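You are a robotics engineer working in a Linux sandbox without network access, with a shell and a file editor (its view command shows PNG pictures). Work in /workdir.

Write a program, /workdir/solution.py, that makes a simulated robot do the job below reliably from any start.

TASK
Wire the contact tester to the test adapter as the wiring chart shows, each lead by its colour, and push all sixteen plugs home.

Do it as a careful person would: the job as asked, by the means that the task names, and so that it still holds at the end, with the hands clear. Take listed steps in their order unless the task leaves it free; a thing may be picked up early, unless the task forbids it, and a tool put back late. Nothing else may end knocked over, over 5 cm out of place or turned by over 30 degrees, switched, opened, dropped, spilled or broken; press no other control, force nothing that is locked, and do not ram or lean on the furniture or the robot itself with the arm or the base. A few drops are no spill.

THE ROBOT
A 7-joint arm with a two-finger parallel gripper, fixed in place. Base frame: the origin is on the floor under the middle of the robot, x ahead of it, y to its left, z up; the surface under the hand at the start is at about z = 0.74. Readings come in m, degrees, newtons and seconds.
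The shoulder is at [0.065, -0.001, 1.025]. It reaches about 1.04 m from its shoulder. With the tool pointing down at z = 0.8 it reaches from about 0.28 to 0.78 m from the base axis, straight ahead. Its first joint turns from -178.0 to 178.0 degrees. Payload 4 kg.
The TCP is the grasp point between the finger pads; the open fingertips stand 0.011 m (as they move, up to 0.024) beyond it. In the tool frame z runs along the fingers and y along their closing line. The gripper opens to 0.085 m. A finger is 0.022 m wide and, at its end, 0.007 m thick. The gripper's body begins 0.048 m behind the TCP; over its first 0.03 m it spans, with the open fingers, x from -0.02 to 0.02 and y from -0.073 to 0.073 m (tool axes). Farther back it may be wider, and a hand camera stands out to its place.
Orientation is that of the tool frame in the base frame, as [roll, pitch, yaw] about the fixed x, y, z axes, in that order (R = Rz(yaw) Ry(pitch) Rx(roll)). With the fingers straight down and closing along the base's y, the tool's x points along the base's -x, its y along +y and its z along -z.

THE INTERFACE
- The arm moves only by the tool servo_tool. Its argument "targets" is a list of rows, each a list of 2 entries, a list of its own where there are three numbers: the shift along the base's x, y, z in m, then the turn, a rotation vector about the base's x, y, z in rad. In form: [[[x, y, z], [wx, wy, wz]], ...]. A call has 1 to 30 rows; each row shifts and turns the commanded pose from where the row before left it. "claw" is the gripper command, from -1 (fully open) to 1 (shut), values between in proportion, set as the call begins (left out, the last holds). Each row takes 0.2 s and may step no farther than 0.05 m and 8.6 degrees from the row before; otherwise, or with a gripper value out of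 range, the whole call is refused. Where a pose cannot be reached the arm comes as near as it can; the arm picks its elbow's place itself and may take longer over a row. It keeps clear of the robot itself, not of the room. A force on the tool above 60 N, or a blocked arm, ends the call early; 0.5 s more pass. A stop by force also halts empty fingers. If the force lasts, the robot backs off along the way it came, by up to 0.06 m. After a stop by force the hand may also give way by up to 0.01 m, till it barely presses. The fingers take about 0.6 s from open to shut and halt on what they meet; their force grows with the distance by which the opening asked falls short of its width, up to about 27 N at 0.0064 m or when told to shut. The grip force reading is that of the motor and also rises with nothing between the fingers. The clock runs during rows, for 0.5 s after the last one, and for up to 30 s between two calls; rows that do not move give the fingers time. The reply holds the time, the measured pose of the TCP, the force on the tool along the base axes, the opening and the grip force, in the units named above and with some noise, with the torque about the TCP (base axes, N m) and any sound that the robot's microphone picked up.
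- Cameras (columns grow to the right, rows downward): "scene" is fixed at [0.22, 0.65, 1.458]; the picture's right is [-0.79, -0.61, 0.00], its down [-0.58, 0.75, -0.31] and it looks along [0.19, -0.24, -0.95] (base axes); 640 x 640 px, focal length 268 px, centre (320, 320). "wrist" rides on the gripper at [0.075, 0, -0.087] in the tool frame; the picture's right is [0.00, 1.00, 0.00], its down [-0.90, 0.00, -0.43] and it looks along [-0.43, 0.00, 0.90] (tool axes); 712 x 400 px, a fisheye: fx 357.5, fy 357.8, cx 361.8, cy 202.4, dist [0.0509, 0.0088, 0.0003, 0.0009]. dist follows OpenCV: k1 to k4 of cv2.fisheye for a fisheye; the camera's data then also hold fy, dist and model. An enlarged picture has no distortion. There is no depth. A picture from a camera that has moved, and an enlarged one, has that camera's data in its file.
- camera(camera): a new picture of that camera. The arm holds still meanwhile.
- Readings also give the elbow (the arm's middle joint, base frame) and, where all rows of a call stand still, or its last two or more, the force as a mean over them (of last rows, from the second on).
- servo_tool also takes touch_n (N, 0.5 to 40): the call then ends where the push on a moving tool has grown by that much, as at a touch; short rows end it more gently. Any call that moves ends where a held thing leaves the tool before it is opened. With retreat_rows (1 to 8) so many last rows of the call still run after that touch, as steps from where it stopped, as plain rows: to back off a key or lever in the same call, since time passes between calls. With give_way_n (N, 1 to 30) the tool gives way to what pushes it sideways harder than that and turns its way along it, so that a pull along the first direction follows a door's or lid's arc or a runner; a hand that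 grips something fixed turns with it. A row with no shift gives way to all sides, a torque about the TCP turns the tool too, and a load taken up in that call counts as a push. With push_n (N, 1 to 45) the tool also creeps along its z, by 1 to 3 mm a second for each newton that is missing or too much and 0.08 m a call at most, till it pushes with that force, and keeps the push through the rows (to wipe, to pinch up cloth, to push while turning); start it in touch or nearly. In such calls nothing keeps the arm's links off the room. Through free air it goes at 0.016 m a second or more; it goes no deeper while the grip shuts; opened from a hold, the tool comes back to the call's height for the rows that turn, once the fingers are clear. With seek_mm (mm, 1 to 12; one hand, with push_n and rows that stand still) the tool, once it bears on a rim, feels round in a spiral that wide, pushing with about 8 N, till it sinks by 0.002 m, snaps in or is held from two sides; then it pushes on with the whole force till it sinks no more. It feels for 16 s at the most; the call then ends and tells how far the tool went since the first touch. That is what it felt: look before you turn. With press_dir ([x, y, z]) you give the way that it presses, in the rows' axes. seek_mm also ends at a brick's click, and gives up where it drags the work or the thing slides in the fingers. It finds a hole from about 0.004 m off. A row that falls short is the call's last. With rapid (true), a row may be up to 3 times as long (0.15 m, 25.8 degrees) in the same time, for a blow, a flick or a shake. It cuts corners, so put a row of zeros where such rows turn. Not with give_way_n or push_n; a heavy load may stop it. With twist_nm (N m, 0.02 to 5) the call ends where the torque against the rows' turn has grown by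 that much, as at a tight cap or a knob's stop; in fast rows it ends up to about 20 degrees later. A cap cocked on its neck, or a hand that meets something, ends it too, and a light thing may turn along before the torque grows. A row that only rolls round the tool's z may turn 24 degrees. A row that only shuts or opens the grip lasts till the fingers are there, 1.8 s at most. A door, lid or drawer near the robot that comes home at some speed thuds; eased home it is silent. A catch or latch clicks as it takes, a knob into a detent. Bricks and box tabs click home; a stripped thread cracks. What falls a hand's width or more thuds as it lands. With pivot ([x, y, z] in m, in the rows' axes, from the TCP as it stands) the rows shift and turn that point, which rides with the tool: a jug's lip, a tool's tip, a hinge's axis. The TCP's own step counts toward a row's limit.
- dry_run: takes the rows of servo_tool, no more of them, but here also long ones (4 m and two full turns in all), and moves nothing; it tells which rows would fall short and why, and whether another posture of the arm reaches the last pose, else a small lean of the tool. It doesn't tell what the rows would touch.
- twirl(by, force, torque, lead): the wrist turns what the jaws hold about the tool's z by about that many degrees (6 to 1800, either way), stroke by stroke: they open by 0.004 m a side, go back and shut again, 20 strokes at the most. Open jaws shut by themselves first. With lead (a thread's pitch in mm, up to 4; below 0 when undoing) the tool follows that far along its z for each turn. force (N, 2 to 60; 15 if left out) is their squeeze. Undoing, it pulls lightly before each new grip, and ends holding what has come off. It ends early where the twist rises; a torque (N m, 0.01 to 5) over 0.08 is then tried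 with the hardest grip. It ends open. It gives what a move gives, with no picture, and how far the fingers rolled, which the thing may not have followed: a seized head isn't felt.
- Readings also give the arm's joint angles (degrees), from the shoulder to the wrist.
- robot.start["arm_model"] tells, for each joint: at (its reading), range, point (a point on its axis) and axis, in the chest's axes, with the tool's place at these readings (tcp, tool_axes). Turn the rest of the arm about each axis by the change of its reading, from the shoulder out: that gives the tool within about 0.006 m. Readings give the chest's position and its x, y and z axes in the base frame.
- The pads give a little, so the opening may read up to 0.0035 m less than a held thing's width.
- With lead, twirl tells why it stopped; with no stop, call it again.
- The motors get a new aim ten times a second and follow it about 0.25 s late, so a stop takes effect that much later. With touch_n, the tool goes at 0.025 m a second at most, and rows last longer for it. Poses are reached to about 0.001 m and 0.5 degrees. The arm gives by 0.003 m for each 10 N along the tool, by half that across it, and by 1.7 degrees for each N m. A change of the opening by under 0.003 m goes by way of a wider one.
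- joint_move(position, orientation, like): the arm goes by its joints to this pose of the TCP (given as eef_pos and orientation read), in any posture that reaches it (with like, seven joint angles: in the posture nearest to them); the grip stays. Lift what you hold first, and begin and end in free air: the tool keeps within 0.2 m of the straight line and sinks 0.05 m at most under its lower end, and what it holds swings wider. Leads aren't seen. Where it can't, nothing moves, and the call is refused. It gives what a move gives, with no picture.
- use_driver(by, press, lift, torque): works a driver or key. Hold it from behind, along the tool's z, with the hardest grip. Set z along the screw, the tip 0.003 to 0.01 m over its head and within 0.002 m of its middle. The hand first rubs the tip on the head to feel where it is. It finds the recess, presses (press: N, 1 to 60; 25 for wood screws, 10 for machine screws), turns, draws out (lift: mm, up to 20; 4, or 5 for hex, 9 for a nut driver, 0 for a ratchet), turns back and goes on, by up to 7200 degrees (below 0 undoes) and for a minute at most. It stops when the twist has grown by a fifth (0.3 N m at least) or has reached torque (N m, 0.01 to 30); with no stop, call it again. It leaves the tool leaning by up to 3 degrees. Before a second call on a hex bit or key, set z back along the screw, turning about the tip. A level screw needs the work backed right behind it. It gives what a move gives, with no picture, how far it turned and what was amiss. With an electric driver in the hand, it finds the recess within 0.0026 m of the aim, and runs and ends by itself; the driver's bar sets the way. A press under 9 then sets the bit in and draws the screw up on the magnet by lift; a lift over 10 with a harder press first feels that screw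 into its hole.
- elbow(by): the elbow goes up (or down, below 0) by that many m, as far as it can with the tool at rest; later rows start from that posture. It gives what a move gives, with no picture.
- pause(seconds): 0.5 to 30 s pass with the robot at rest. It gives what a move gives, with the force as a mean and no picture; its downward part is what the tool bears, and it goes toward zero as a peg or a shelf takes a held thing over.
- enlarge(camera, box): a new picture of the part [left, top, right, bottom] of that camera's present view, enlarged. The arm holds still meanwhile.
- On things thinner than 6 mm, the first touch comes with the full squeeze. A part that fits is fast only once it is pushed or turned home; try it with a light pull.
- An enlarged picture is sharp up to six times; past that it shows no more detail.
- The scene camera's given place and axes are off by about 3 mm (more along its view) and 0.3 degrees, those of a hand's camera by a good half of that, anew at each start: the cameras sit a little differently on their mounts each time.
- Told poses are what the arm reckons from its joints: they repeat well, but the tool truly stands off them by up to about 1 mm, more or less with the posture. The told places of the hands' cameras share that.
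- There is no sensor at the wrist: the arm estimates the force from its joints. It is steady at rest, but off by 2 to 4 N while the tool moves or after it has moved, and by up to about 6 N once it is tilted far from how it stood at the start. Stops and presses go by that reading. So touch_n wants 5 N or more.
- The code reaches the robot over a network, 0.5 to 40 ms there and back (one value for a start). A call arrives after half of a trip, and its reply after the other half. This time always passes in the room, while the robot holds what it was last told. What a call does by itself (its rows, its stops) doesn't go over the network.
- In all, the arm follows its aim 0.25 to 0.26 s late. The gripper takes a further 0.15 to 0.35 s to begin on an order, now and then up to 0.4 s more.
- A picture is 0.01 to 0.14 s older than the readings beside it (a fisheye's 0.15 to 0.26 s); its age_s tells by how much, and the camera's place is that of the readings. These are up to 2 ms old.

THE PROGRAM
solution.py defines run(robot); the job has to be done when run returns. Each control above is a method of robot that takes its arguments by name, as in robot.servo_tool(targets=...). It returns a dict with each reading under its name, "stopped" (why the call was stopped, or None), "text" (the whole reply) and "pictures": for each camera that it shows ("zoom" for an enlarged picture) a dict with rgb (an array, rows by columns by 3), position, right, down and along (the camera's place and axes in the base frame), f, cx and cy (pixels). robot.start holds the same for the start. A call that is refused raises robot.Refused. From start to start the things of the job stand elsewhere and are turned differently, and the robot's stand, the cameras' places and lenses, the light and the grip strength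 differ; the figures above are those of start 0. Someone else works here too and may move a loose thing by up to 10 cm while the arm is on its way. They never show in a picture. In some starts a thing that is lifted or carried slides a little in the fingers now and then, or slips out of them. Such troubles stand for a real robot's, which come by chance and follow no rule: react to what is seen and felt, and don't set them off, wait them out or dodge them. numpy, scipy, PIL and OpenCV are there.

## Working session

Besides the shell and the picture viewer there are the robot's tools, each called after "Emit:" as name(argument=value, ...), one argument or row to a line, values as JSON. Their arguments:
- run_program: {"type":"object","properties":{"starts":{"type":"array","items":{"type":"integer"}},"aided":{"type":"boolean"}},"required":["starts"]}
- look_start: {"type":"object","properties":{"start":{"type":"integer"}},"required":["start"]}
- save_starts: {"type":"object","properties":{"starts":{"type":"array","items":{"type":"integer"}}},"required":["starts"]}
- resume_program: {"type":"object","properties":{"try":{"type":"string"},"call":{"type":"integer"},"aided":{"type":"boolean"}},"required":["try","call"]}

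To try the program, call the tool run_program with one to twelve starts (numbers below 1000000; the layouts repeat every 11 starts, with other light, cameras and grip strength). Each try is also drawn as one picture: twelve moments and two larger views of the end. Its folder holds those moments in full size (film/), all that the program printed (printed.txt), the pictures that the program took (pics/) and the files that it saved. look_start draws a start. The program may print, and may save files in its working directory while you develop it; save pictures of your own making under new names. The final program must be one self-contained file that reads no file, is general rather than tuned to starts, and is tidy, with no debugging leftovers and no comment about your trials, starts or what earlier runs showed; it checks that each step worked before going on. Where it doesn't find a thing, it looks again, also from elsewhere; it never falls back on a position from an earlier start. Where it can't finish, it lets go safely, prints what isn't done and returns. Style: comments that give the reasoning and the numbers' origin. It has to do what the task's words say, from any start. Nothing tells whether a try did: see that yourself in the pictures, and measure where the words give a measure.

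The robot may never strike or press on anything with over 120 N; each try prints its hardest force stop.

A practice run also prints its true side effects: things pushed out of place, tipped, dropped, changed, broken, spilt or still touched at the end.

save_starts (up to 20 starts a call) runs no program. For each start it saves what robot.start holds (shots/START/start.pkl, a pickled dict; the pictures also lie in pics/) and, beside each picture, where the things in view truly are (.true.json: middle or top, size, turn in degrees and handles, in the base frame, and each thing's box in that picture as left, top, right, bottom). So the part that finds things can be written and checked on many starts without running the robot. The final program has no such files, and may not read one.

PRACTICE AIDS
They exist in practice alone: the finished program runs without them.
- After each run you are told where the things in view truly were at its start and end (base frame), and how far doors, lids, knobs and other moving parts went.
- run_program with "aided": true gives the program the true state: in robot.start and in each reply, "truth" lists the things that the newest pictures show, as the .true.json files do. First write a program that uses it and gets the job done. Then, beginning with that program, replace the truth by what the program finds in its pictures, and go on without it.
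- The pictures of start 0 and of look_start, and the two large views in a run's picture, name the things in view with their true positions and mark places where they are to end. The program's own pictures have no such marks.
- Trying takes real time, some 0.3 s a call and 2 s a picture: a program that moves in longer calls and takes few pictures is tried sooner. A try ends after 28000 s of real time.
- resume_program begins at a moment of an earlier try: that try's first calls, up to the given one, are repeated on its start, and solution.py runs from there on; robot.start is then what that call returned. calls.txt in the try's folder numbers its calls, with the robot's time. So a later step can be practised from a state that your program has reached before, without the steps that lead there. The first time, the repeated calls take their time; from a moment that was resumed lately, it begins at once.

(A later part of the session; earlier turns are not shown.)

```bash
cd /workdir; cat src/10_base.py src/15_shapes.py src/90_dev.py; cat dev/e0.py dev/e16.py dev/mk.sh dev/m.py dev/lg.sh dev/ev.sh
```

```text
"""Wires a contact tester to its test adapter with eight leads, as the chart behind them shows.

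1. The pattern of the sixteen sockets gives the bench's pose, first in the scene picture, then in
   wrist pictures, which also calibrate the wrist camera.
2. The chart is read from wrist pictures.
3. Each plug is found by its colour and outline in two views, picked up, swivelled in the fingers
   till it points along them, measured there, felt into its socket and pushed home. Snap, depth
   and a close picture have to bear that out.
4. All plugs are inspected from several sides; doubtful ones are pressed again or set anew.

A step that fails raises Trouble. The hand is then emptied, and that lead is looked for again.
"""
import collections
import contextlib
import itertools

import cv2
import numpy as np
from scipy import ndimage
from scipy.optimize import least_squares, linear_sum_assignment
from scipy.spatial.transform import Rotation

# ---------------------------------------------------------------------------
# The equipment. Lengths are in m, measured by triangulation in enlarged
# pictures. Bench frame: the origin is on the mat under socket 1, x runs along
# the socket rows toward the adapter, y toward the chart, z up.
# ---------------------------------------------------------------------------
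EX, EY, UP = np.eye(3)
NEARLY_UP = UP + 1e-3 * EX          # has a cross product with upright things too
PANEL_Z = 0.050                     # top of both boxes
RING_R = 0.0095                     # coloured ring round a socket
SOCKETS = {name: np.array([0.042 * (i % 4) + 0.200 * (i // 8), -0.066 * (i % 8 // 4), PANEL_Z])
           for i, name in enumerate("12345678ABCDEFGH")}
PANEL_MIDDLE = np.mean(list(SOCKETS.values()), axis=0)
# The paints, as RGB in neutral light; the tester's rings show them in this order.
PAINTS = {"red": (200, 45, 45), "blue": (45, 85, 200), "yellow": (220, 190, 45),
          "green": (45, 150, 75), "white": (220, 222, 228), "black": (42, 42, 46),
          "orange": (230, 115, 45), "purple": (110, 55, 170)}


class Trouble(Exception):
    """A step didn't work; the caller may look again and repeat it."""


class Snag(Trouble):
    """A wire holds the hand back."""


def unit(v):
    v = np.asarray(v, float)
    return v / (np.linalg.norm(v, axis=-1, keepdims=True) + 1e-12)


def norm(v):
    return np.linalg.norm(v, axis=-1)


def dot(a, b):
    return np.sum(a * b, axis=-1)


def turn(vector):
    """Rotation matrix of a rotation vector."""
    return Rotation.from_rotvec(vector).as_matrix()


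def turn_of(matrix):
    """Rotation vector of a rotation matrix."""
    return Rotation.from_matrix(matrix).as_rotvec()


def apart(pose, other):
    """The distance between two poses; a turn counts as at 10 cm from its axis."""
    return max(norm(pose[0] - other[0]), 0.1 * norm(turn_of(pose[1] @ other[1].T)))


def level(heading):
    """Level unit vector with this heading (degrees from x toward y)."""
    a = np.radians(heading)
    return np.stack([np.cos(a), np.sin(a), np.zeros_like(a)], axis=-1)


def heading_of(v):
    return np.degrees(np.arctan2(v[..., 1], v[..., 0]))


def wrap(degrees):
    return (degrees + 180) % 360 - 180


def tool_axes(heading, dip):
    """Tool axes (as columns) for fingers that point `dip` degrees below the level
    direction `heading` and close level. Below a dip of 90 the camera is on top."""
    h, d = level(heading), np.radians(dip)[..., None]
    x, z = h * np.sin(d) + UP * np.cos(d), h * np.cos(d) - UP * np.sin(d)
    return np.stack([x, np.cross(z, x), z], axis=-1)


def grid(*axes):
    """Every combination of the given values, one flat array for each axis."""
    return [a.ravel() for a in np.meshgrid(*axes, indexing="ij")]


def sample(image, px):
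    """Bilinear values of an image at pixel places (pixel centres lie at +0.5)."""
    flat = (px.reshape(-1, 2) - 0.5).astype(np.float32)
    count = len(flat)
    flat = np.pad(flat, ((0, 1024 - count % 1024), (0, 0))).reshape(-1, 1024, 2)  # remap limits a side
    out = cv2.remap(image, flat, None, cv2.INTER_LINEAR, borderMode=cv2.BORDER_CONSTANT)
    return out.reshape((-1,) + image.shape[2:])[:count].reshape(px.shape[:-1] + image.shape[2:])


def blur(image, sigma):
    return cv2.GaussianBlur(image.astype(np.float32), (0, 0), sigma)


class View:
    """A picture without distortion, and its camera (axes: right, down, along as columns)."""

    def __init__(self, picture, place, axes):
        self.rgb, self.f = picture["rgb"], picture["f"]
        self.centre = np.array([picture["cx"], picture["cy"]])
        self.place, self.axes = place, axes
        self.tool = None        # a wrist view's tool pose (place, axes) ...
        self.opening = None     # ... and finger opening
        self.known, self.gains, self.paints = None, None, {}      # kept by paint_map

    def pixel(self, points):
        q = (points - self.place) @ self.axes
        return self.centre + self.f * q[..., :2] / np.maximum(q[..., 2:], 1e-3)

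    def scale(self, point):
        """Pixels for each metre at a point."""
        return self.f / norm(point - self.place)

    def ray(self, px):
        q = (np.asarray(px, float) - self.centre) / self.f
        return unit(np.concatenate([q, np.ones_like(q[..., :1])], axis=-1) @ self.axes.T)

    def at_height(self, px, z):
        ray = self.ray(px)
        return self.place + ray * ((z - self.place[2]) / ray[..., 2])[..., None]

    def inside(self, points, border=2):
        px = self.pixel(points)
        return np.all((px > border) & (px < np.array(self.rgb.shape[1::-1]) - border), axis=-1)

    def plan(self, xs, ys, z, image=None):
        """The picture (or a map of its size) laid on the level plane at height z."""
        x, y = np.meshgrid(xs, ys)
        points = np.stack([x, y, np.full_like(x, z)], axis=-1)
        return sample(self.rgb if image is None else image, self.pixel(points))


def told_pose(picture):
    """A camera's place and axes in the base frame, as the robot tells them."""
    axes = np.column_stack([picture[k] for k in ("right", "down", "along")])
    return np.array(picture["position"], float), Rotation.from_matrix(axes).as_matrix()


# ---------------------------------------------------------------------------
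# Shapes, for keeping clear. A box is (x0, y0, z0, x1, y1, z1).
# ---------------------------------------------------------------------------
BODY_HALF, BODY_SIDE, BODY_ROUND = 0.016, 0.0065, 0.003     # a plug's 32 x 13 x 13 mm body
PIN_END, TAIL_END = 0.034, -0.026   # along its axis, from the middle of the body
PIN_LENGTH = PIN_END - BODY_HALF
MAT = (-0.42, -0.20, -1.0, 0.75, 0.31, 0.0)
TESTER = (-0.027, -0.124, 0.0, 0.153, 0.096, PANEL_Z)
ADAPTER = (0.173, -0.124, 0.0, 0.353, 0.096, PANEL_Z)
FURNITURE = np.array([MAT, TESTER, ADAPTER,
                      (0.193, 0.030, 0.0, 0.333, 0.090, 0.070),     # the adapter's contact block
                      (-1.50, -0.25, -0.05, -0.44, 0.31, 0.10),     # the next bench and its trays
                      (-1.50, 0.29, -1.0, 1.50, 1.00, 2.0),         # wall behind, with its sill
                      (0.75, -2.00, -1.0, 1.50, 1.00, 2.0)])        # wall on the right
CHART_CORNER = np.array([-0.052, 0.115, 0.0])   # lower left
CHART_WIDTH, CHART_HEIGHT = 0.425, 0.31
CHART_UP = unit([0, 0.165, 0.26])
CORNERS = np.array(list(itertools.product((0, 3), (1, 4), (2, 5))))


def fingertip(opening):
    """How far the fingertips stand beyond the TCP: they swing on 57 mm links."""
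    return 0.024 - 0.057 + np.sqrt(0.057 ** 2 - (opening / 2 - 0.006) ** 2)


def finger_boxes(opening):
    """Pad, its backing and the linkage of both fingers, in the tool frame."""
    y, z = opening / 2, fingertip(opening)
    one = np.array([(-0.011, y, z - 0.038, 0.011, y + 0.007, z),
                    (-0.0075, y + 0.007, z - 0.038, 0.0075, y + 0.017, z - 0.009),
                    (-0.014, y, z - 0.058, 0.014, y + 0.030, z - 0.038),
                    (-0.020, y * 0.6 + 0.002, -0.06, 0.020, 0.064 + y * 0.25, z - 0.058)])
    return np.vstack([one, one[:, [0, 4, 2, 3, 1, 5]] * [1, -1, 1, 1, -1, 1]])


def hand_boxes(opening):
    """The whole hand in the tool frame, as the scene camera shows it."""
    return np.vstack([finger_boxes(opening),
                      [(-0.030, -0.070, -0.090, 0.030, 0.070, -0.060),      # knuckles
                       (-0.040, -0.040, -0.310, 0.040, 0.040, -0.090),      # body and wrist
                       (0.065, -0.014, -0.118, 0.097, 0.014, -0.087),       # camera
                       (-0.053, -0.016, -0.123, -0.030, 0.016, -0.084),     # block opposite it
                       (0.040, -0.046, -0.165, 0.082, 0.046, -0.140)]])     # the wrist's own module


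def box_distance(points, boxes):
    """Distance from points to the nearest of some boxes; below 0 inside."""
    nearest = np.inf
    for box in np.atleast_2d(boxes).astype(np.float32):
        x, y, z = (np.maximum(box[i] - points[..., i], points[..., i] - box[i + 3]) for i in range(3))
        outside = np.sqrt(sum(np.maximum(d, 0) ** 2 for d in (x, y, z)))
        nearest = np.minimum(nearest, outside + np.minimum(np.maximum(np.maximum(x, y), z), 0))
    return nearest


def room_at(points, margin=0.01):
    """Distance from points to the fixed things. The chart may be loose, so it gets a margin."""
    q = points - CHART_CORNER
    chart = np.maximum(q @ np.cross(EX, CHART_UP), abs(q[..., 0] - CHART_WIDTH / 2) - CHART_WIDTH / 2)
    return np.minimum(box_distance(points, FURNITURE), chart - margin)


def clearance(p, R, opening):
    """Room between the hand and the fixed things, for tool poses. The pads may come close;
    parts farther back are given a margin that grows to 2 cm."""
    points = np.vstack([np.column_stack(grid(*[
        np.linspace(box[i], box[i + 3], 2 + int((box[i + 3] - box[i]) / 0.036)) for i in range(3)]))
        for box in hand_boxes(opening)])
    margin = np.clip(-0.1 * points[:, 2], 0, 0.02)
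    placed = p[..., None, :] + points @ np.swapaxes(R, -1, -2)
    return np.min(room_at(placed.astype(np.float32)) - margin, axis=-1)


def crowding(p, R, boxes, points):
    """How many of the points lie in or within 1 mm of tool-frame boxes, for each tool pose."""
    counts = np.zeros(len(p))
    for i in range(0, len(p) if len(points) else 0, 200):
        local = ((points - p[i:i + 200, None]) @ R[i:i + 200]).astype(np.float32)
        counts[i:i + 200] = np.sum(box_distance(local, boxes) < 0.001, axis=1)
    return counts


import time as _time, pickle as _pickle
np.set_printoptions(precision=4, suppress=True, linewidth=200, legacy="1.25")
_T0 = _time.time(); _ARM = [None]; _N = [0]; _VIEWS = []
def log(*a):
    arm = _ARM[0]
    a = [round(float(x), 4) if isinstance(x, (float, np.floating)) else x for x in a]
    with open("log.txt", "a") as f:
        print("[%d %.0f/%.0f]" % (_N[0], arm.reply.get("time_s", 0) if arm else 0, _time.time() - _T0), *a, file=f)
def dump(name, *a):
    _pickle.dump(a, open(name + ".pkl", "wb"))
class _Count:
    def __init__(s, r): s._r = r; s.start = r.start; s.Refused = r.Refused
    def __getattr__(s, k):
        def f(**kw):
            _N[0] += 1
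            r = getattr(s._r, k)(**kw)
            s.truth = r.get("truth")
            if r.get("stopped") and "as much as was asked" not in r["stopped"]: log("STOP", r["stopped"][:200])
            if "would fall short" in r: log("DRY", r["text"][:200])
            odd = [l for l in r["text"].splitlines() if l.split(":")[0] not in r and k == "servo_tool" and not l.startswith("stopped")]
            if odd: log("ODD", str(odd)[:250])
            if r.get("heard"): log("HEARD", r["heard"])
            return r
        return f
_look = Arm.look
def _look2(self, target, size=400):
    v = _look(self, target, size)
    v.n = _N[0]
    with open("views.pkl", "ab") as f:
        _pickle.dump(dict(n=_N[0], f=v.f, cx=v.centre[0], cy=v.centre[1], place=v.place, axes=v.axes, tool=v.tool, opening=v.opening, truth=self.robot.truth, origin=self.origin, frame=self.frame, sum=int(v.rgb.sum())), f)
    return v
Arm.look = _look2
_init = Arm.__init__
def _init2(self, robot):
    _init(self, _Count(robot)); _ARM[0] = self
    log("wall", _time.strftime("%H:%M:%S"))
Arm.__init__ = _init2
def overdue(arm): return arm.reply["time_s"] > 3100
def shot(arm, half=90):
    if not hasattr(arm, "scene"): arm.scene = arm.robot.camera(camera="scene")["pictures"]["scene"]
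    px = np.clip(View(arm.scene, *told_pose(arm.scene)).pixel(np.append(arm.pose_base[0][:2], 0.37 + arm.pose_base[0][2] / 2)), half, 640 - half)
    r = arm.robot.enlarge(camera="scene", box=[int(px[0] - half), int(px[1] - half), int(px[0] + half), int(px[1] + half)])
    cv2.imwrite("shot_%04d.jpg" % _N[0], r["pictures"]["zoom"]["rgb"][..., ::-1])


def run(robot):
    job = Job(robot)
    job.prepare()
    for c in job.chart:
        if c not in ("purple", "yellow"): job.steps[c] = 99
    job.wire()
    job.stand_clear()
    print(job.worker.plugged)
#!/bin/bash
cd /workdir; cat src/[1-8]*.py src/90_dev.py $1 > solution.py; python3 -m pyflakes solution.py 2>/dev/null | head; python3 -c "import ast;ast.parse(open('solution.py').read())"
"python3 m.py cols size run:start:n[:x,y,half] ... (n: nearest view at or before; s<n>: scene shot)"
from lib import *
import re
ims=[];L=[]
for a in sys.argv[3:]:
    r,s,n,*c=a.split(':'); run='%s_start%s'%(r,s); d=glob.glob('/workdir/runs/*'+run)[0]
    if n[0]=='s':
        f=min(glob.glob(d+'/shot_*.jpg'),key=lambda f:abs(int(f[-8:-4])-int(n[1:]))); ims.append(np.array(Image.open(f))); L.append(s+' '+f[-8:-4]); continue
    V=views(run,set(range(int(n)-25,int(n)+1))); v=V[max(V)]; im=v.rgb
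    if c:
        x,y,z,h=map(float,c[0].split(',')); px=v.pixel(np.array([x,y,z])/1000); h=int(h/1000*v.f/norm(v.place-np.array([x,y,z])/1000))
        im=cv2.getRectSubPix(im,(2*h,2*h),tuple(map(float,px)))
    ims.append(im);L.append('%s %d'%(s,v.n))
mont(ims,'../pics/a.png',int(sys.argv[1]),int(sys.argv[2]),L)
#!/bin/bash
# lg.sh run from to [exclude]
awk -v a=$2 -v b=$3 '/^\[/{n=substr($1,2)+0; if(n>=a&&n<=b) print}' /workdir/runs/*$1/log.txt | grep -v "${4:-zzzz}" | cut -c1-${W:-170}
#!/bin/bash
# brief events of runs
for r in "$@"; do echo "== $r"; grep " x \[\|  close\|haul\|TROUBLE\|RESULT\|SWEEP\|TOW\|pinched\|ROLL\|FISH\|UNDER\|TUG\|HEARD.*\(thud\|pop\)\|INSPECT\|CONTORT" /workdir/runs/$r/log.txt | grep -v "  close" | sed 's/Plug//g; s/  */ /g; s/\/[0-9]*\]/]/; s/\.\([0-9][0-9][0-9]\)[0-9]*/.\1/g' | sed 's/\(haul [^]]*\]\).*/\1/' | cut -c1-${W:-120}; done
```

```bash
cd /workdir; cat src/20_arm.py; sed -n '/^def seat_profile/,$p' src/40_plugs.py | head -150; grep -n "HOME_GAP\|PROUD_GAP\|^GAPS" src/*.py
```

```text
# ---------------------------------------------------------------------------
# The arm, commanded in the bench frame
# ---------------------------------------------------------------------------
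FULL_OPENING = 0.085
ROW_SHIFT, ROW_TURN = 0.045, 8.0    # just under the limits of a servo row
SNAG_N = 7      # above the force reading's own error, below the 11 N that pull a plug out


class Arm:
    """The robot's controls and readings. A pose is a pair (p, R): the TCP, and the tool's axes."""

    def __init__(self, robot):
        self.robot = robot
        self.origin, self.frame = np.zeros(3), np.eye(3)    # the bench, in the base frame
        self.take(robot.start)
        self.heard = ""         # the sounds of the latest move
        self.popped = False     # was a plug heard to leave its socket?
        self.tugs = 0           # how often a wire has held the hand back
        # Rows count from the commanded pose, so that is kept beside the measured one.
        self.aim_base = self.pose_base
        self.lens = robot.start["pictures"]["wrist"]
        place, axes = told_pose(self.lens)
        p, R = self.pose_base
        self.told_mount = R.T @ (place - p), R.T @ axes     # wrist camera in the tool frame
        self.mount = self.told_mount
        model = robot.start["arm_model"]
        joints = np.array(model["point"]) + robot.start["chest position"]
        self.shoulder_base = np.array([*joints[0, :2], joints[1, 2]])
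        self.upper = norm(joints[3] - joints[1])
        self.fore = norm(joints[5] - joints[3])
        self.longest = self.upper + self.fore - 0.012       # the elbow stays bent by 20 degrees
        self.hand = norm(np.array(model["tcp"]) - model["point"][5])

    def take(self, reply):
        """Keeps the readings of a reply."""
        self.reply = reply
        self.pose_base = (np.array(reply["eef_pos"], float),
                          Rotation.from_euler("xyz", reply["orientation"], degrees=True).as_matrix())
        self.opening = reply["gripper_width"]
        self.joints = np.array(reply["joint angles"], float)
        self.touched = "as much as was asked" in (reply.get("stopped") or "")

    def to_bench(self, p, R):
        return (p - self.origin) @ self.frame, self.frame.T @ R

    def to_base(self, p, R):
        return self.origin + self.frame @ p, self.frame @ R

    @property
    def pose(self):
        return self.to_bench(*self.pose_base)

    @property
    def aim(self):
        return self.to_bench(*self.aim_base)

    @property
    def shoulder(self):
        return (self.shoulder_base - self.origin) @ self.frame

    force = property(lambda self: np.array(self.reply.get("mean force", self.reply["contact_force"])) @ self.frame)  #D
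    # ----- reach -----

    def posture(self, p, R):
        """For tool poses: the distance from shoulder to wrist, and the seven joint angles
        (degrees) with the elbow straight up and the wrist bent forward."""
        x, z = R[..., 0], R[..., 2]
        line = p - self.hand * z - self.shoulder
        reach, line = norm(line), unit(line)
        side = unit(np.cross(UP, line))
        lift, bend = (np.arccos(np.clip((reach ** 2 + a ** 2 - b ** 2) / (2 * reach * a), -1, 1))
                      for a, b in [(self.upper, self.fore), (self.fore, self.upper)])
        fore = line * np.cos(bend)[..., None] - np.cross(line, side) * np.sin(bend)[..., None]
        hinge = unit(np.cross(fore, z))
        return reach, np.degrees([
            np.radians(heading_of(line @ self.frame.T)), np.arccos(line[..., 2]) - lift,
            0 * reach, lift + bend,
            np.arctan2(dot(np.cross(hinge, side), fore), dot(side, hinge)),
            np.arccos(np.clip(dot(fore, z), -1, 1)),
            np.arctan2(dot(x, hinge), dot(x, np.cross(z, hinge)))])

    def ease(self, p, R):
        """How far tool poses stay inside the arm's range: below 0 is out of it, 1 is ample.
        A nearly straight wrist counts as out, because joints 5 and 7 whirl round there, and so does
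        an upright upper arm, because of joints 1 and 3."""
        reach, (_, j2, _, _, j5, j6, j7) = self.posture(p, R)
        ahead = (p - self.hand * R[..., 2] - self.shoulder)[..., 1]     # of the robot's own stand
        return np.minimum.reduce([(self.longest - reach) / 0.05,
                                  (reach - 0.27) / 0.05,    # the elbow's stop is at 0.245
                                  (ahead - 0.11) / 0.05, j2 / 10, (112 - j6) / 15, (j6 - 22) / 18,
                                  (115 - abs(j5)) / 25, (160 - abs(j7)) / 25, np.ones_like(reach)])

    def drawn_in(self, p, R):
        """A tool pose, shifted toward the shoulder as far as the arm would be too short for it."""
        line = p - self.hand * R[:, 2] - self.shoulder
        return p - unit(line) * max(0, norm(line) - self.longest), R

    def within_reach(self, place, point, R):
        """The tool pose that brings a point of the tool to a place, with axes R or as nearly so as
        the arm's range and the room allow."""
        lean, roll = grid(np.arange(-20, 71, 5.0), np.arange(-180, 180, 10.0))
        axis = np.cross(unit((place - self.shoulder) * [1, 1, 0]), UP)
        Rs = turn(np.radians(lean)[:, None] * axis) @ turn(np.radians(roll)[:, None] * UP) @ R
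        ps = place - Rs @ point
        cost = abs(lean) / 20 + abs(roll) / 30 + 30 * np.maximum(0.35 - self.ease(ps, Rs), 0)
        best = np.argsort(cost)[:60]
        i = best[np.argmin(cost[best] + 20 * (clearance(ps[best], Rs[best], self.opening) < 0.005))]
        return ps[i], Rs[i]

    def lean_and_roll(self, p, R):
        """Splits an orientation into its lean from straight down (a rotation vector) and its
        heading, the latter unwrapped round the arm's own direction as joint 7 demands."""
        axis = np.cross(-UP, R[:, 2])
        lean = unit(axis) * np.arctan2(norm(axis), -R[2, 2])
        outward = 90 + wrap(heading_of(p - self.hand * R[:, 2] - self.shoulder) - 90)
        expected = outward + self.posture(p, R)[1][6]
        return lean, expected + wrap(heading_of(turn(-lean) @ R[:, 0]) - expected)

    def path(self, stations, point=(0, 0, 0), step=ROW_SHIFT, start=None):
        """Poses, a row apart, through the stations. `point` (tool frame) moves in straight
        lines, and the tool rolls the way round that spares joint 7 its stop."""
        poses = [start or self.aim]
        for p1, R1 in stations:
            p0, R0 = poses[-1]
            (lean0, roll0), (lean1, roll1) = self.lean_and_roll(p0, R0), self.lean_and_roll(p1, R1)
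            if norm(turn_of(R1 @ R0.T)) < 0.2:
                roll1 = roll0 + wrap(roll1 - roll0)
            angle = np.hypot(np.degrees(norm(lean1 - lean0)), roll1 - roll0)
            for count in itertools.count(max(1, int(max(norm(p1 - p0) / step, angle / ROW_TURN)))):
                t = np.linspace(0, 1, count + 1)[:, None]
                Rs = turn(lean0 + t * (lean1 - lean0)) @ tool_axes(
                    roll0 + t[:, 0] * (roll1 - roll0), np.full(count + 1, 90.0))
                ps = (1 - t) * (p0 + R0 @ point) + t * (p1 + R1 @ point) - Rs @ point
                turns = np.degrees(norm(turn_of(Rs[1:] @ Rs[:-1].transpose(0, 2, 1))))
                if norm(np.diff(ps, axis=0)).max() <= step * 1.05 and turns.max() <= ROW_TURN * 1.05:
                    break
            poses += list(zip(ps[1:], Rs[1:]))
        return poses[1:]

    def rows(self, poses):
        """The servo rows that lead from the commanded pose through these."""
        poses = [self.aim_base] + [self.to_base(*pose) for pose in poses]
        return [[(p1 - p0).tolist(), turn_of(R1 @ R0.T).tolist()]
                for (p0, R0), (p1, R1) in zip(poses, poses[1:])]

    # ----- moving -----

    def follow(self, poses, opening=None, rest=0, **options):
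        """Runs through the poses and `rest` still rows. Returns why it stopped early, or None."""
        poses = list(poses) + [poses[-1] if len(poses) else self.aim] * rest
        if opening is not None:
            options["claw"] = float(np.clip(1 - 2 * opening / FULL_OPENING, -1, 1))
        self.heard = ""
        while poses:
            part, poses = poses[:30], poses[30:]
            self.take(self.robot.servo_tool(targets=self.rows(part), **options))
            self.heard += str(self.reply.get("heard", ""))
            self.popped |= "pop" in self.heard
            self.aim_base, stopped = self.to_base(*part[-1]), self.reply["stopped"] or ""
            if stopped or apart(self.pose, self.aim) > 0.025:       # no push bends the arm so far
                if not stopped: log("SHORT", self.pose[0], self.aim[0], self.joints)  #D
                self.aim_base = self.pose_base
                if "left the tool" not in stopped or self.opening < 0.008:
                    return stopped or "it fell short"
                # The fingers haven't shut, so what left them was no plug that they held.
                poses = part[np.argmin([apart(pose, self.pose) for pose in part]):] + poses
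        return None

    def travel(self, stations, point=(0, 0, 0), step=ROW_SHIFT, rest=1, feel=False, **options):
        """Goes through free air. The arm lets its elbow sag sideways as the hand turns, so long
        ways go in stretches with the elbow raised again after each. If it is to `feel` for wires
        and one holds it back, it retraces its way till that is slack, and tries once more."""
        poses = [self.aim] + self.path(stations, point, step)
        at, last, caught, rearranged = 0, len(poses) - 1, None, False
        if feel:
            options["touch_n"] = SNAG_N
        while at < last:
            end = last if last - at <= 14 else at + min(14, (last - at) // 2)
            before = self.force  #D
            stopped = self.follow(poses[at + 1:end + 1], rest=rest * (end == last), **options)
            here = self.pose
            reached = min(range(at, end + 1), key=lambda i: apart(poses[i], here))
            if self.touched:
                self.tugs += 1
                log("TUG", here[0], self.force - before); shot(self); self.look(here[0] + 0.02 * here[1][:, 2])  #D
                at = reached
                while at and apart(poses[at], here) < 0.03:
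                    at -= 1
                self.follow(self.path(poses[at:max(reached, at + 1)][::-1], point), rest=1)
                if caught and apart(here, caught) < 0.03:
                    raise Snag("a wire holds the hand back")
                caught = here
                continue
            if stopped and not (self.reply["stopped"] or rearranged) and here[0][2] > 0.25:
                # A joint has wandered to its stop. This high, there is room to take another posture.
                at, rearranged = min(reached, last - 1), True
                self.change_posture(*poses[at])
                continue
            if not stopped and apart(self.pose, self.aim) > 0.004:
                log("RESYNC", self.pose[0], self.aim[0], self.joints)  #D
                self.aim_base = self.pose_base      # a stop under load leaves the two out of step
                stopped = self.move(*poses[end])
            if not self.reply["stopped"] and abs(self.joints[2]) > 30 and self.pose[0][2] > 0.06:
                self.take(self.robot.elbow(by=0.3))
            if stopped or apart(self.pose, self.aim) > 0.007:
                self.aim_base = self.pose_base
                raise Trouble(f"the arm didn't get there ({stopped or 'it fell short'})")
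            at = end

    def contorted(self):
        """Has the wrist flipped or the elbow sunk? Then rows no longer go where `ease` expects."""
        return self.joints[5] < 0 or abs(self.joints[2]) > 70

    def change_posture(self, p, R):
        """Goes to a pose by the joints, ending with the elbow up and the wrist bent forward."""
        place, axes = self.to_base(p, R)
        self.take(self.robot.joint_move(
            position=place.tolist(), like=self.posture(p, R)[1].tolist(),
            orientation=Rotation.from_matrix(axes).as_euler("xyz", degrees=True).tolist()))
        self.aim_base = self.pose_base
        log("POSTURE", self.joints, self.posture(p, R)[1].round(), apart(self.pose, (p, R)))  #D
        self.move(p, R)

    def unload(self):
        """Brings the commanded pose back to the measured one, so that the arm stops pressing."""
        self.follow([self.pose])

    def move(self, p, R=None, step=ROW_SHIFT, **options):
        """A short way that may end in a touch. Returns why it stopped early, or None."""
        station = np.asarray(p, float), self.aim[1] if R is None else R
        return self.follow(self.path([station], step=step), **options)

    def grip(self, opening):
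        self.follow([], opening=opening, rest=1)

    # ----- looking -----

    def wrist_view(self, picture):
        """Places a wrist picture by the tool's pose and the calibrated mount. The place that
        comes with a picture wanders by 3 mm against the tool's as the hand turns."""
        p, R = self.to_bench(*picture["tool"])
        view = View(picture, p + R @ self.mount[0], R @ self.mount[1])
        view.tool, view.opening = (p, R), self.opening
        return view

    def snap(self, target, size):
        """An enlarged wrist picture, `size` fisheye pixels wide, round a point."""
        p, R = self.pose
        q = ((target - p) @ R - self.mount[0]) @ self.mount[1]
        angle = np.arctan2(norm(q[:2]), q[2])
        px = unit(q[:2]) * self.lens["f"] * angle * (1 + self.lens["dist"][0] * angle ** 2)
        px += self.lens["cx"], self.lens["cy"]
        limit = np.array(self.lens["rgb"].shape[1::-1]) - size
        left, top = np.clip(px - size / 2, 0, limit).astype(int).tolist()
        reply = self.robot.enlarge(camera="wrist", box=[left, top, left + size, top + size])
        return dict(reply["pictures"]["zoom"], tool=self.pose_base)

    def look(self, target, size=400):
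        return self.wrist_view(self.snap(target, size))

    def viewpoint(self, target, distance, R, above=0.0):
        """The tool pose with axes R whose camera sees `target` from that distance, `above`
        degrees over the middle of its picture (the fingers fill the lower part)."""
        a = np.radians(above)
        sight = self.mount[1] @ [0, -np.sin(a), np.cos(a)]
        return target - R @ (self.mount[0] + distance * sight), R


def seat_profile(view, socket, play):
    """How well a view shows a plug standing in a socket with each of the GAPS under its body, and
    how well it shows the ring. The plug is measured against that ring, which is sought within
    `play`, so that the camera's own error drops out."""
    edges = edge_map(view, max(0.8, 0.0002 * view.scale(socket)))
    toward = unit((view.place - socket) * [1, 1, 0])
    aside = np.cross(UP, toward)
    rim = level(heading_of(toward) + np.arange(-120, 121, 8.0))     # the plug hides the rest

    def ring(shifts):
        centres = socket + np.insert(shifts, 2, 0, axis=1)[:, None]
        return (edge_support(view, edges, centres + RING_R * rim, rim).mean(axis=1)
                - 0.1 * (norm(shifts) / play) ** 2)

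    shifts = np.column_stack(grid(*[np.arange(-play, play, 0.0004)] * 2))
    shift, ring_fit = climb(ring, shifts[ring(shifts).argmax()], [0.0002] * 2, 1)
    gap, sway = grid(GAPS, [-0.0004, -0.0002, 0, 0.0002, 0.0004])
    centres = socket + np.append(shift, BODY_HALF) + gap[:, None] * UP + sway[:, None] * aside
    score = outline_scorer(view, edges, outline_of("ends", "flanks", "tail"))
    fits = [score(centres, 0 * centres - UP, roll, aside) for roll in (0, 8, -8, 18, -18, 30, -30, 45)]
    seat_profile.last = shift  #D
    return np.max(fits, axis=0).reshape(len(GAPS), -1).max(axis=1), ring_fit


def standing_gap(views, socket, colour):
    """The gap under the plug of this colour in a socket, or infinity if the views show too little
    of it. A view counts as far as it is from the side and shows ring, outline and colour."""
    total, evidence = 0.0, 0.0
    for view in views:
        upper = view.pixel(socket + np.linspace(0.02, 0.04, 5)[:, None] * UP)
        weight = (ramp(sample(paint_map(view, colour), upper).mean(), 0.1, 0.5)
                  * ramp(norm(unit(socket - view.place)[:2]), 0.35, 0.6)
                  * sample(view.known, view.pixel(socket[None]))[0])
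        if weight > 0:
            profile, ring_fit = seat_profile(view, socket, 0.003)
            weight *= ramp(ring_fit, 0.45, 0.65) * ramp(profile.max(), 0.4, 0.55)
            total, evidence = total + weight * profile, evidence + weight
    return GAPS[np.argmax(total)] if evidence > 1.1 else np.inf


src/40_plugs.py:405:GAPS = np.arange(-0.001, 0.014, 0.00025)    # under a standing plug; it pops out at about 11 mm
src/40_plugs.py:406:HOME_GAP, PROUD_GAP = 0.0006, 0.0014        # views are good to 0.5 mm; a pinched wire leaves 2 mm
src/50_work.py:668:        return short < HOME_GAP
src/50_work.py:674:        log("  seat", gap * 1000, profile.max(), profile[GAPS < HOME_GAP].max(), ring, seat_profile.last * 1000)  #D
src/50_work.py:676:        if gap < HOME_GAP and min(profile.max(), ring) > 0.55:
src/50_work.py:678:        return False if gap > PROUD_GAP and profile.max() > 0.62 else None
src/60_job.py:210:                names = [name for name in names if gaps[name] > HOME_GAP]
```

```bash
cd /workdir; cat dev/t36.py; cat dev/lib.py; ls runs | tail -14; W=150 dev/ev.sh 037_start12151 | tail -50
```

```text
from lib import *
cases=sorted(pickle.load(open('/tmp/cases.pkl','rb')))
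ims=[];L=[]
for name,run,n in cases:
    v=views(run,{n})[n]; s=SOCKETS[name]; o=np.arange(-.025,.025,.00025)
    ims.append(v.plan(s[0]+o,s[1]-o,PANEL_Z+.0015)); L.append('%s %s %d'%(name,run[9:],n))
mont(ims,'../pics/a.png',10,190,L)
import glob, pickle, json, os, sys
_src=''.join(open(f).read() for f in sorted(glob.glob('/workdir/src/[1-8]*.py')))
open('/tmp/_all.py','w').write(_src)
exec(compile(_src,'/tmp/_all.py','exec'))
from u import mont, Image
np.set_printoptions(precision=4,suppress=True,linewidth=180,legacy='1.25')
def log(*a): pass
def dump(*a): pass
def views(run,only=None):
    "dict call number -> View of a try"
    run=glob.glob('/workdir/runs/*'+run)[0]
    fs=sorted(glob.glob(run+'/pics/*_zoom.json'),key=lambda f:int(os.path.basename(f).split('_')[0])); J=[json.load(open(f)) for f in fs]
    out={};k=0
    with open(run+'/views.pkl','rb') as f:
        while True:
            try: d=pickle.load(f)
            except EOFError: break
            pb=d['origin']+d['frame']@d['place']
            while not (abs(J[k]['f']-d['f'])<.06 and abs(J[k]['cx']-d['cx'])<.06 and abs(J[k]['cy']-d['cy'])<.06 and norm(pb-J[k]['position'])<0.012): k+=1
            if only is None or d['n'] in only:
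                d['rgb']=np.array(Image.open(fs[k][:-4]+'png').convert('RGB'))
                v=View(d,d['place'],d['axes']);v.tool=d['tool'];v.opening=d['opening'];v.d=d;v.n=d['n'];out[d['n']]=v
            k+=1
    return out
036_start143
036_start149
037_start1001
037_start10118
037_start11131
037_start12151
037_start2014
037_start3027
037_start4040
037_start5053
037_start6066
037_start7079
037_start8092
037_start9105
[422 1054] black x [([435.7 23.5 6.5] h43 up0 s0.80)]
[460 1165] RESULT black 6 home
[464 1169] white x [([-124.3 115.8 6.5] h2 up0 s0.93), ([-126.1 155.8 6.5] h2 up0 s0.91)]
[478 1216] haul [-0.126 0.11 0. ]
[502 1270] RESULT white 5 home
[506 1276] white x [([-115.7 39.4 6.5] h124 up0 s0.94)]
[551 1411] HEARD pop
[553 1421] TUG [0.246 0.033 0.111] [-2.478 -1.052 4.6 ]
[557 1425] TUG [0.247 0.034 0.111] [-0.005 -1.697 1.6 ]
[560 1427] TROUBLE a wire holds the hand back 
[567 1459] HEARD thud
[570 1465] white x [([-118. 49.5 6.5] h155 up0 s0.94)]
[615 1586] HEARD pop
[617 1596] TUG [0.247 0.034 0.111] [ 1.266 -1.842 3.7 ]
[621 1600] TUG [0.247 0.036 0.112 ] [ 0.993 0.986 -0.3 ]
[624 1601] TROUBLE a wire holds the hand back 
[634 1639] white x [([-122.2 44.5 6.5] h-44 up0 s0.87)]
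[673 1734] RESULT white B home
[677 1740] orange x [([-90.4 -20.4 6.5] h-6 up0 s0.93), ([-94.4 -60.4 6.5] h-5 up0 s0.92)]
[689 1772] haul [-0.094 -0.060 0. ]
[715 1836] RESULT orange 7 home
[719 1841] orange x [([-127.3 -51.4 6.5] h153 up0 s0.91)]
[756 1955] RESULT orange D home
[761 1961] red x [([440. -61.4 6.5] h-169 up0 s0.94), ([433.1 -21.7 6.5] h-172 up0 s0.94)]
[774 1992] haul [ 0.44 -0.061 0. ]
[798 2049] RESULT red C home
[803 2056] red x [([462.4 -6.7 6.5] h31 up0 s0.94)]
[840 2167] RESULT red 1 home
[866 2200] INSPECT 5
[874 2220] INSPECT B
[911 2280] INSPECT 5
[920 2302] INSPECT B
[946 2353] HEARD pop
[972 2392] RESULT white B home
[972 2392] INSPECT G
[1006 2442] INSPECT 7
[1016 2465] INSPECT B
[1034 2498] HEARD pop
[1060 2537] RESULT white B home
[1060 2537] INSPECT E
[1069 2556] INSPECT G
[1104 2611] INSPECT 7
[1114 2634] INSPECT B
[1131 2664] HEARD pop
[1155 2704] RESULT white B home
[1155 2704] INSPECT F
[1164 2721] INSPECT G
[1198 2770] INSPECT 7
[1208 2793] INSPECT B
[1216 2811] INSPECT G
```

```bash
cd /workdir/dev; W=160 ./lg.sh 037_start12151 520 675 | grep -v "survey\|grasp" | head -70; for r in 1001 2014 3027 4040 5053 6066 7079 8092 9105 10118 11131 12151; do echo $r $((r%11)) $(grep "RESULT\|stance" ../runs/037_start$r/log.txt | awk '/stance/{h=$5} /RESULT/{printf "%s%s:%d ", substr($4,1,2),$5,h}' | cut -c1-200); done
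```

```text
[520 1347/1846]   swivelled [-3.4288  1.1371  0.0941] [-4.8807 -0.478   0.5   ] 14.0969 0.0127
[523 1350/1852]   held [-0.5 -0.2 16.7] 9.1 0.51 moved [ 0.3 -0.3 -5.8] -5.0 0.0127 guess -0.0037 0.0 0.023 14.0969
[523 1350/1852]   stance B 20.0 1.0 0.0063
[528 1381/1893]   held [-1.9 -0.1 18.5] 11.8 0.7 moved [0.1 0.4 1.6] 2.7 0.0127 guess -0.0005 -0.0002 0.0167 9.0969
[528 1381/1893]   ring None
[532 1385/1898]   peck [1.2 0.1 0. ] [ 0.2 -0.9 -1. ] [1.5 0.5 1.9] True
[534 1391/1907]   rake 0.02
[539 1397/1914]   peck [0.8 0.1 0. ] [  0.6   0.  -13.5] [0.9 3.5 1.1] True
[540 1397/1918] HEARD snap
[540 1399/1918]   push -15.2 [0.4 1.8 5.3] snap True 0.0127 45.0
[545 1406/1926]   press [-1.   0.7  1.5] [2.1 0.3 6.5]  True 0.0096
[549 1410/1932]   seat 0.25 0.7643 0.7643 0.1726 [ 0.3 -0. ]
[550 1411/1933]   unplug 0.0133
[551 1411/1937] HEARD pop
[551 1413/1937]   unplugged pop [ 1.2772  1.2684 -1.    ] 0.0133
[553 1421/1949] TUG [0.2462 0.0335 0.1114] [-2.4785 -1.0521  4.6   ]
[557 1425/1957] TUG [0.2476 0.0344 0.1115] [-0.0059 -1.697   1.6   ]
[560 1427/1961] TROUBLE a wire holds the hand back 
[567 1459/2008] HEARD thud
[570 1465/2016] white x [Plug([-118.    49.5    6.5] h155 up0 s0.94)]
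[573 1477/2028]   sharp Plug([-117.8   49.2    6.5] h155 up0 s0.93) Plug([-117.8   49.3    6. ] h155 up-1 s0.79)
[573 1477/2028]   close Plug([-117.9   49.3    6.5] h155 up0 s0.93) 0.9093
[577 1483/2032]   gripped 0.0127 [-0.0007  0.0004 -0.0007] [1.4319 1.0274 1.61  ] [ 54.7  50.1 -19.2  88.5  20.6  45.   28. ] 44.9
[577 1483/2032]   swivel 0.055 0.089 89.9003
[584 1522/2080]   swivelled [-4.5562 -1.3038 -0.3351] [-3.9617 -0.5519  0.3   ] 16.2174 0.0127
[587 1524/2087]   held [-4.5 -0.1 19.2] 18.9 0.59 moved [ 0.8  0.2 -3.9] 2.7 0.0127 guess -0.0037 0.0 0.0226 16.2174
[587 1524/2087]   stance B 20.0 1.0 0.0063
[592 1556/2125]   held [-5.3 -0.2 20.5] 19.4 0.71 moved [-0.5 -0.1  1.2] 0.4 0.0127 guess -0.0045 -0.0001 0.0192 18.9424
[592 1556/2125]   ring None
[596 1560/2130]   peck [-0.5 -0.2  0. ] [-0.4 -0.3 -1.6] [ 1.5 -0.1  2.1] True
[598 1566/2140]   rake 0.02
[603 1572/2147]   peck [ 0.3 -0.1  0. ] [  0.4   0.3 -13.5] [1.5 1.5 0.6] True
[604 1574/2149]   push -16.4 [0.1 1.  3.2]  True 0.0127 44.8
[609 1578/2161] HEARD snap
[609 1581/2161]   press [-0.3  0.6  1.7] [ 0.4 -0.1  6.1] snap True 0.0096
[613 1584/2167]   seat 2.0 0.7565 0.3072 0.3735 [1.4 1.2]
[614 1586/2168]   unplug 0.0133
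[615 1586/2172] HEARD pop
[615 1588/2172]   unplugged pop [1.5576 0.5603 0.7   ] 0.0133
[617 1596/2182] TUG [0.2479 0.0347 0.1117] [ 1.2664 -1.8429  3.7   ]
[621 1600/2189] TUG [0.2479 0.0361 0.112 ] [ 0.9934  0.9865 -0.3   ]
[624 1601/2193] TROUBLE a wire holds the hand back 
[634 1639/2234] white x [Plug([-122.2   44.5    6.5] h-44 up0 s0.87)]
[636 1647/2243]   sharp Plug([-122.2   44.2    6.5] h-44 up0 s0.87) Plug([-122.    43.9    6.5] h-44 up0 s0.75)
[636 1647/2243]   close Plug([-122.    43.9    6.5] h-44 up0 s0.87) 0.9172
[640 1653/2247]   gripped 0.0133 [-0.0008  0.0001 -0.0006] [ 0.3464 -0.0366  0.5   ] [  78.7   48.7   20.2   90.7  -21.7   44.5 -122.9] 44.4
[640 1653/2247]   swivel 0.044 0.0009 90.1
[643 1665/2263]   swivelled [-4.0748 -0.6236 -0.1765] [-4.9487  0.3     0.9   ] 15.7443 0.0127
[646 1668/2269]   held [-0.9 -0.1 17.3] 13.2 0.54 moved [-0.2  0.1 -5.1] -2.5 0.0127 guess -0.0021 -0.0 0.0227 15.7443
[646 1668/2269]   stance B 20.0 1.0 0.0063
[651 1699/2305]   held [-2.5 -0.1 19.3] 16.3 0.66 moved [0.2 0.  1.6] 3.0 0.0127 guess -0.0009 -0.0001 0.0173 13.2443
[651 1699/2305]   ring None
[655 1703/2311]   peck [0.5 0.  0. ] [ 0.8 -0.1 -1.2] [1.4 0.3 2.2] True
[657 1709/2320]   rake 0.02
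[662 1715/2328]   peck [-0.4  0.1  0. ] [  0.4  -0.2 -13.5] [0.8 1.3 0.6] True
[663 1715/2331] HEARD snap
[663 1717/2331]   push -16.6 [ 0.8 -0.1  2.1] snap True 0.0127 44.3
[668 1724/2340]   press [-0.3  0.5  0.6] [ 0.7 -0.9  5.8]  True 0.0096
[673 1734/2348] RESULT white B home
1001 0 puE:-175 pu8:-180 yeA:170 ye3:-180 bl2:30 blF:-20 gr4:20 grH:-20 blG:145 bl6:-160 wh5:15 whB:20 or7:35 orD:15 reC:135 re1:165
2014 1 puE:-170 pu8:-180 yeA:175 ye3:-180 bl2:35 blF:-20 gr4:20 grH:-20 blG:145 bl6:-175 wh5:35 whB:25 or7:-35 orD:0 reC:145 re1:170
3027 2 puE:-180 pu8:-180 yeA:170 ye3:-180 bl2:35 blF:-20 gr4:20 grH:-20 blG:150 bl6:-170 wh5:35 whB:20 or7:35 orD:15 reC:150 re1:170
4040 3 puE:175 pu8:-180 yeA:170 ye3:-180 bl2:35 blF:5 gr4:20 grH:-20 blG:145 bl6:-175 wh5:35 whB:20 or7:35 orD:15 reC:150 re1:170
5053 4 puE:-170 pu8:-180 yeA:175 ye3:-180 bl2:30 blF:-20 gr4:20 grH:-20 blG:145 bl6:-180 wh5:-35 whB:20 or7:30 orD:5 reC:145 re1:-180
6066 5 puE:-165 pu8:-180 yeA:175 ye3:-180 bl2:35 blF:-20 gr4:20 grH:-20 blG:-150 bl6:-165 wh5:-35 whB:0 or7:-35 orD:-35 reC:-145 re1:175
7079 6 puE:-165 pu8:-180 yeA:175 ye3:-180 bl2:-35 blF:-20 gr4:20 grH:-20 blG:-150 bl6:-175 wh5:-35 whB:-20 or7:-35 orD:-50 reC:-175 re1:-180
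8092 7 puE:160 pu8:160 yeA:175 ye3:-180 bl2:35 blF:-15 gr4:20 grH:-20 blG:145 bl6:170 wh5:35 whB:20 or7:35 orD:15 reC:145 re1:170
9105 8 puE:-170 pu8:-180 yeA:175 ye3:-180 bl2:30 blF:-20 gr4:20 grH:-20 blG:-150 bl6:-175 wh5:30 whB:20 or7:-35 orD:-15 reC:145 re1:165
10118 9 puE:170 pu8:175 yeA:175 ye3:-180 bl2:30 blF:-15 gr4:20 gr4:20 grH:-20 blG:145 bl6:-170 wh5:30 whB:20 or7:25 orD:15 reC:145 re1:175
11131 10 puE:-165 pu8:-180 yeA:-175 ye3:-180 bl2:0 blF:-20 gr4:20 grH:-20 blG:-150 bl6:-180 wh5:-35 whB:20 or7:-35 orD:10 reC:-180 re1:-175
12151 7 puE:160 pu8:175 yeA:-180 ye3:-180 bl2:35 blF:-20 gr4:20 grH:-20 blG:145 bl6:-180 wh5:35 whB:20 or7:35 orD:15 reC:145 re1:170 whB:5 whB:5 whB:5
```

```bash
cd /workdir/dev; for r in 1001 2014 3027 4040 5053 6066 7079 8092 9105 10118 11131 12151; do echo -n "037:$r:$(grep 'RESULT green H' ../runs/037_start$r/log.txt | head -1| sed 's/\[\([0-9]*\).*/\1/') "; done > /tmp/args; cat /tmp/args; python3 m.py 4 400 $(cat /tmp/args)
```

```text
037:1001:365 037:2014:409 037:3027:380 037:4040:373 037:5053:394 037:6066:415 037:7079:408 037:8092:373 037:9105:376 037:10118:441 037:11131:404 037:12151:374 
```

View /workdir/pics/a.png

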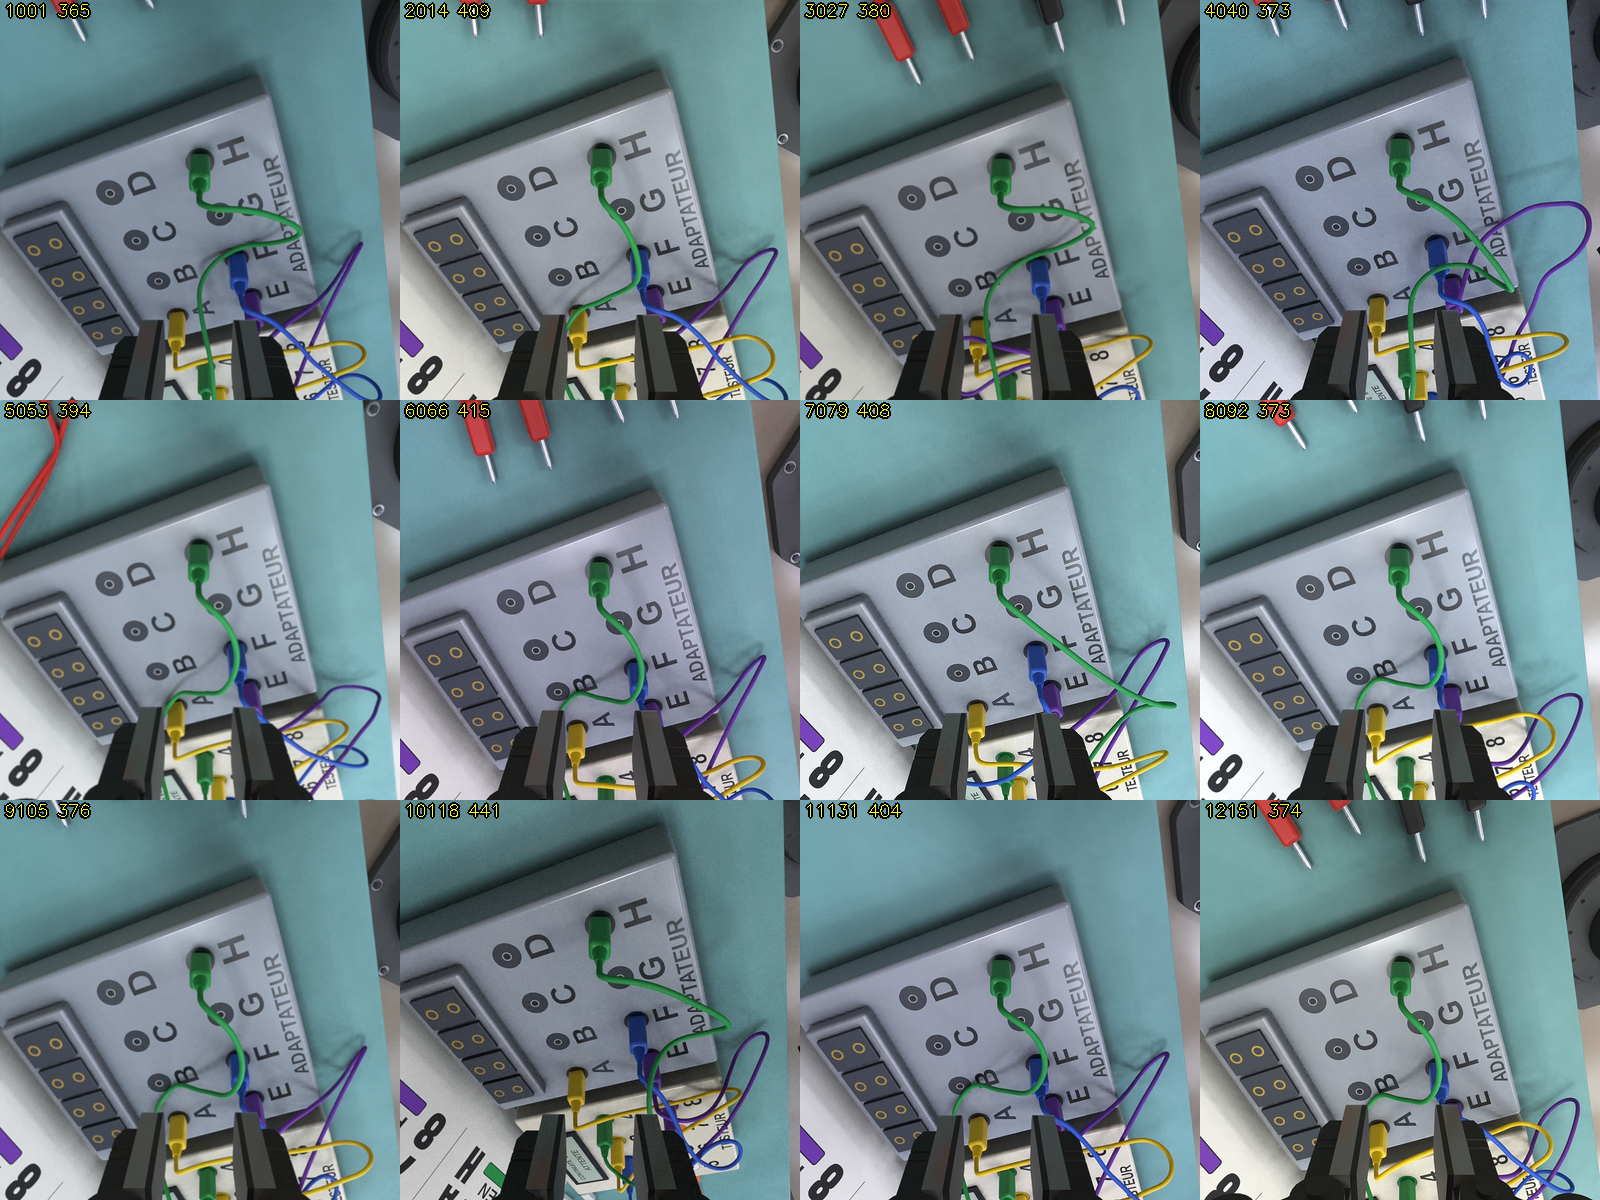

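```bash
cd /workdir/dev; for r in 1001 2014 3027 4040 5053 6066 7079 8092 9105 10118 11131 12151; do echo -n "037:$r:$(grep -A1 'stance B' ../runs/037_start$r/log.txt | head -2 | tail -1| sed 's/\[\([0-9]*\).*/\1/'):242,0,55,45 "; done > /tmp/args; python3 m.py 4 400 $(cat /tmp/args); cp ../pics/a.png ../pics/b.png;  for r in 1001 2014 3027 4040 5053 6066 7079 8092 9105 10118 11131 12151; do echo -n "037:$r:$(grep 'panel' ../runs/037_start$r/log.txt | tail -1| sed 's/\[\([0-9]*\).*/\1/'):163,-30,70,200 "; done > /tmp/args; python3 m.py 3 600 $(cat /tmp/args | cut -d' ' -f1-9)
```

```text
(no output)
```

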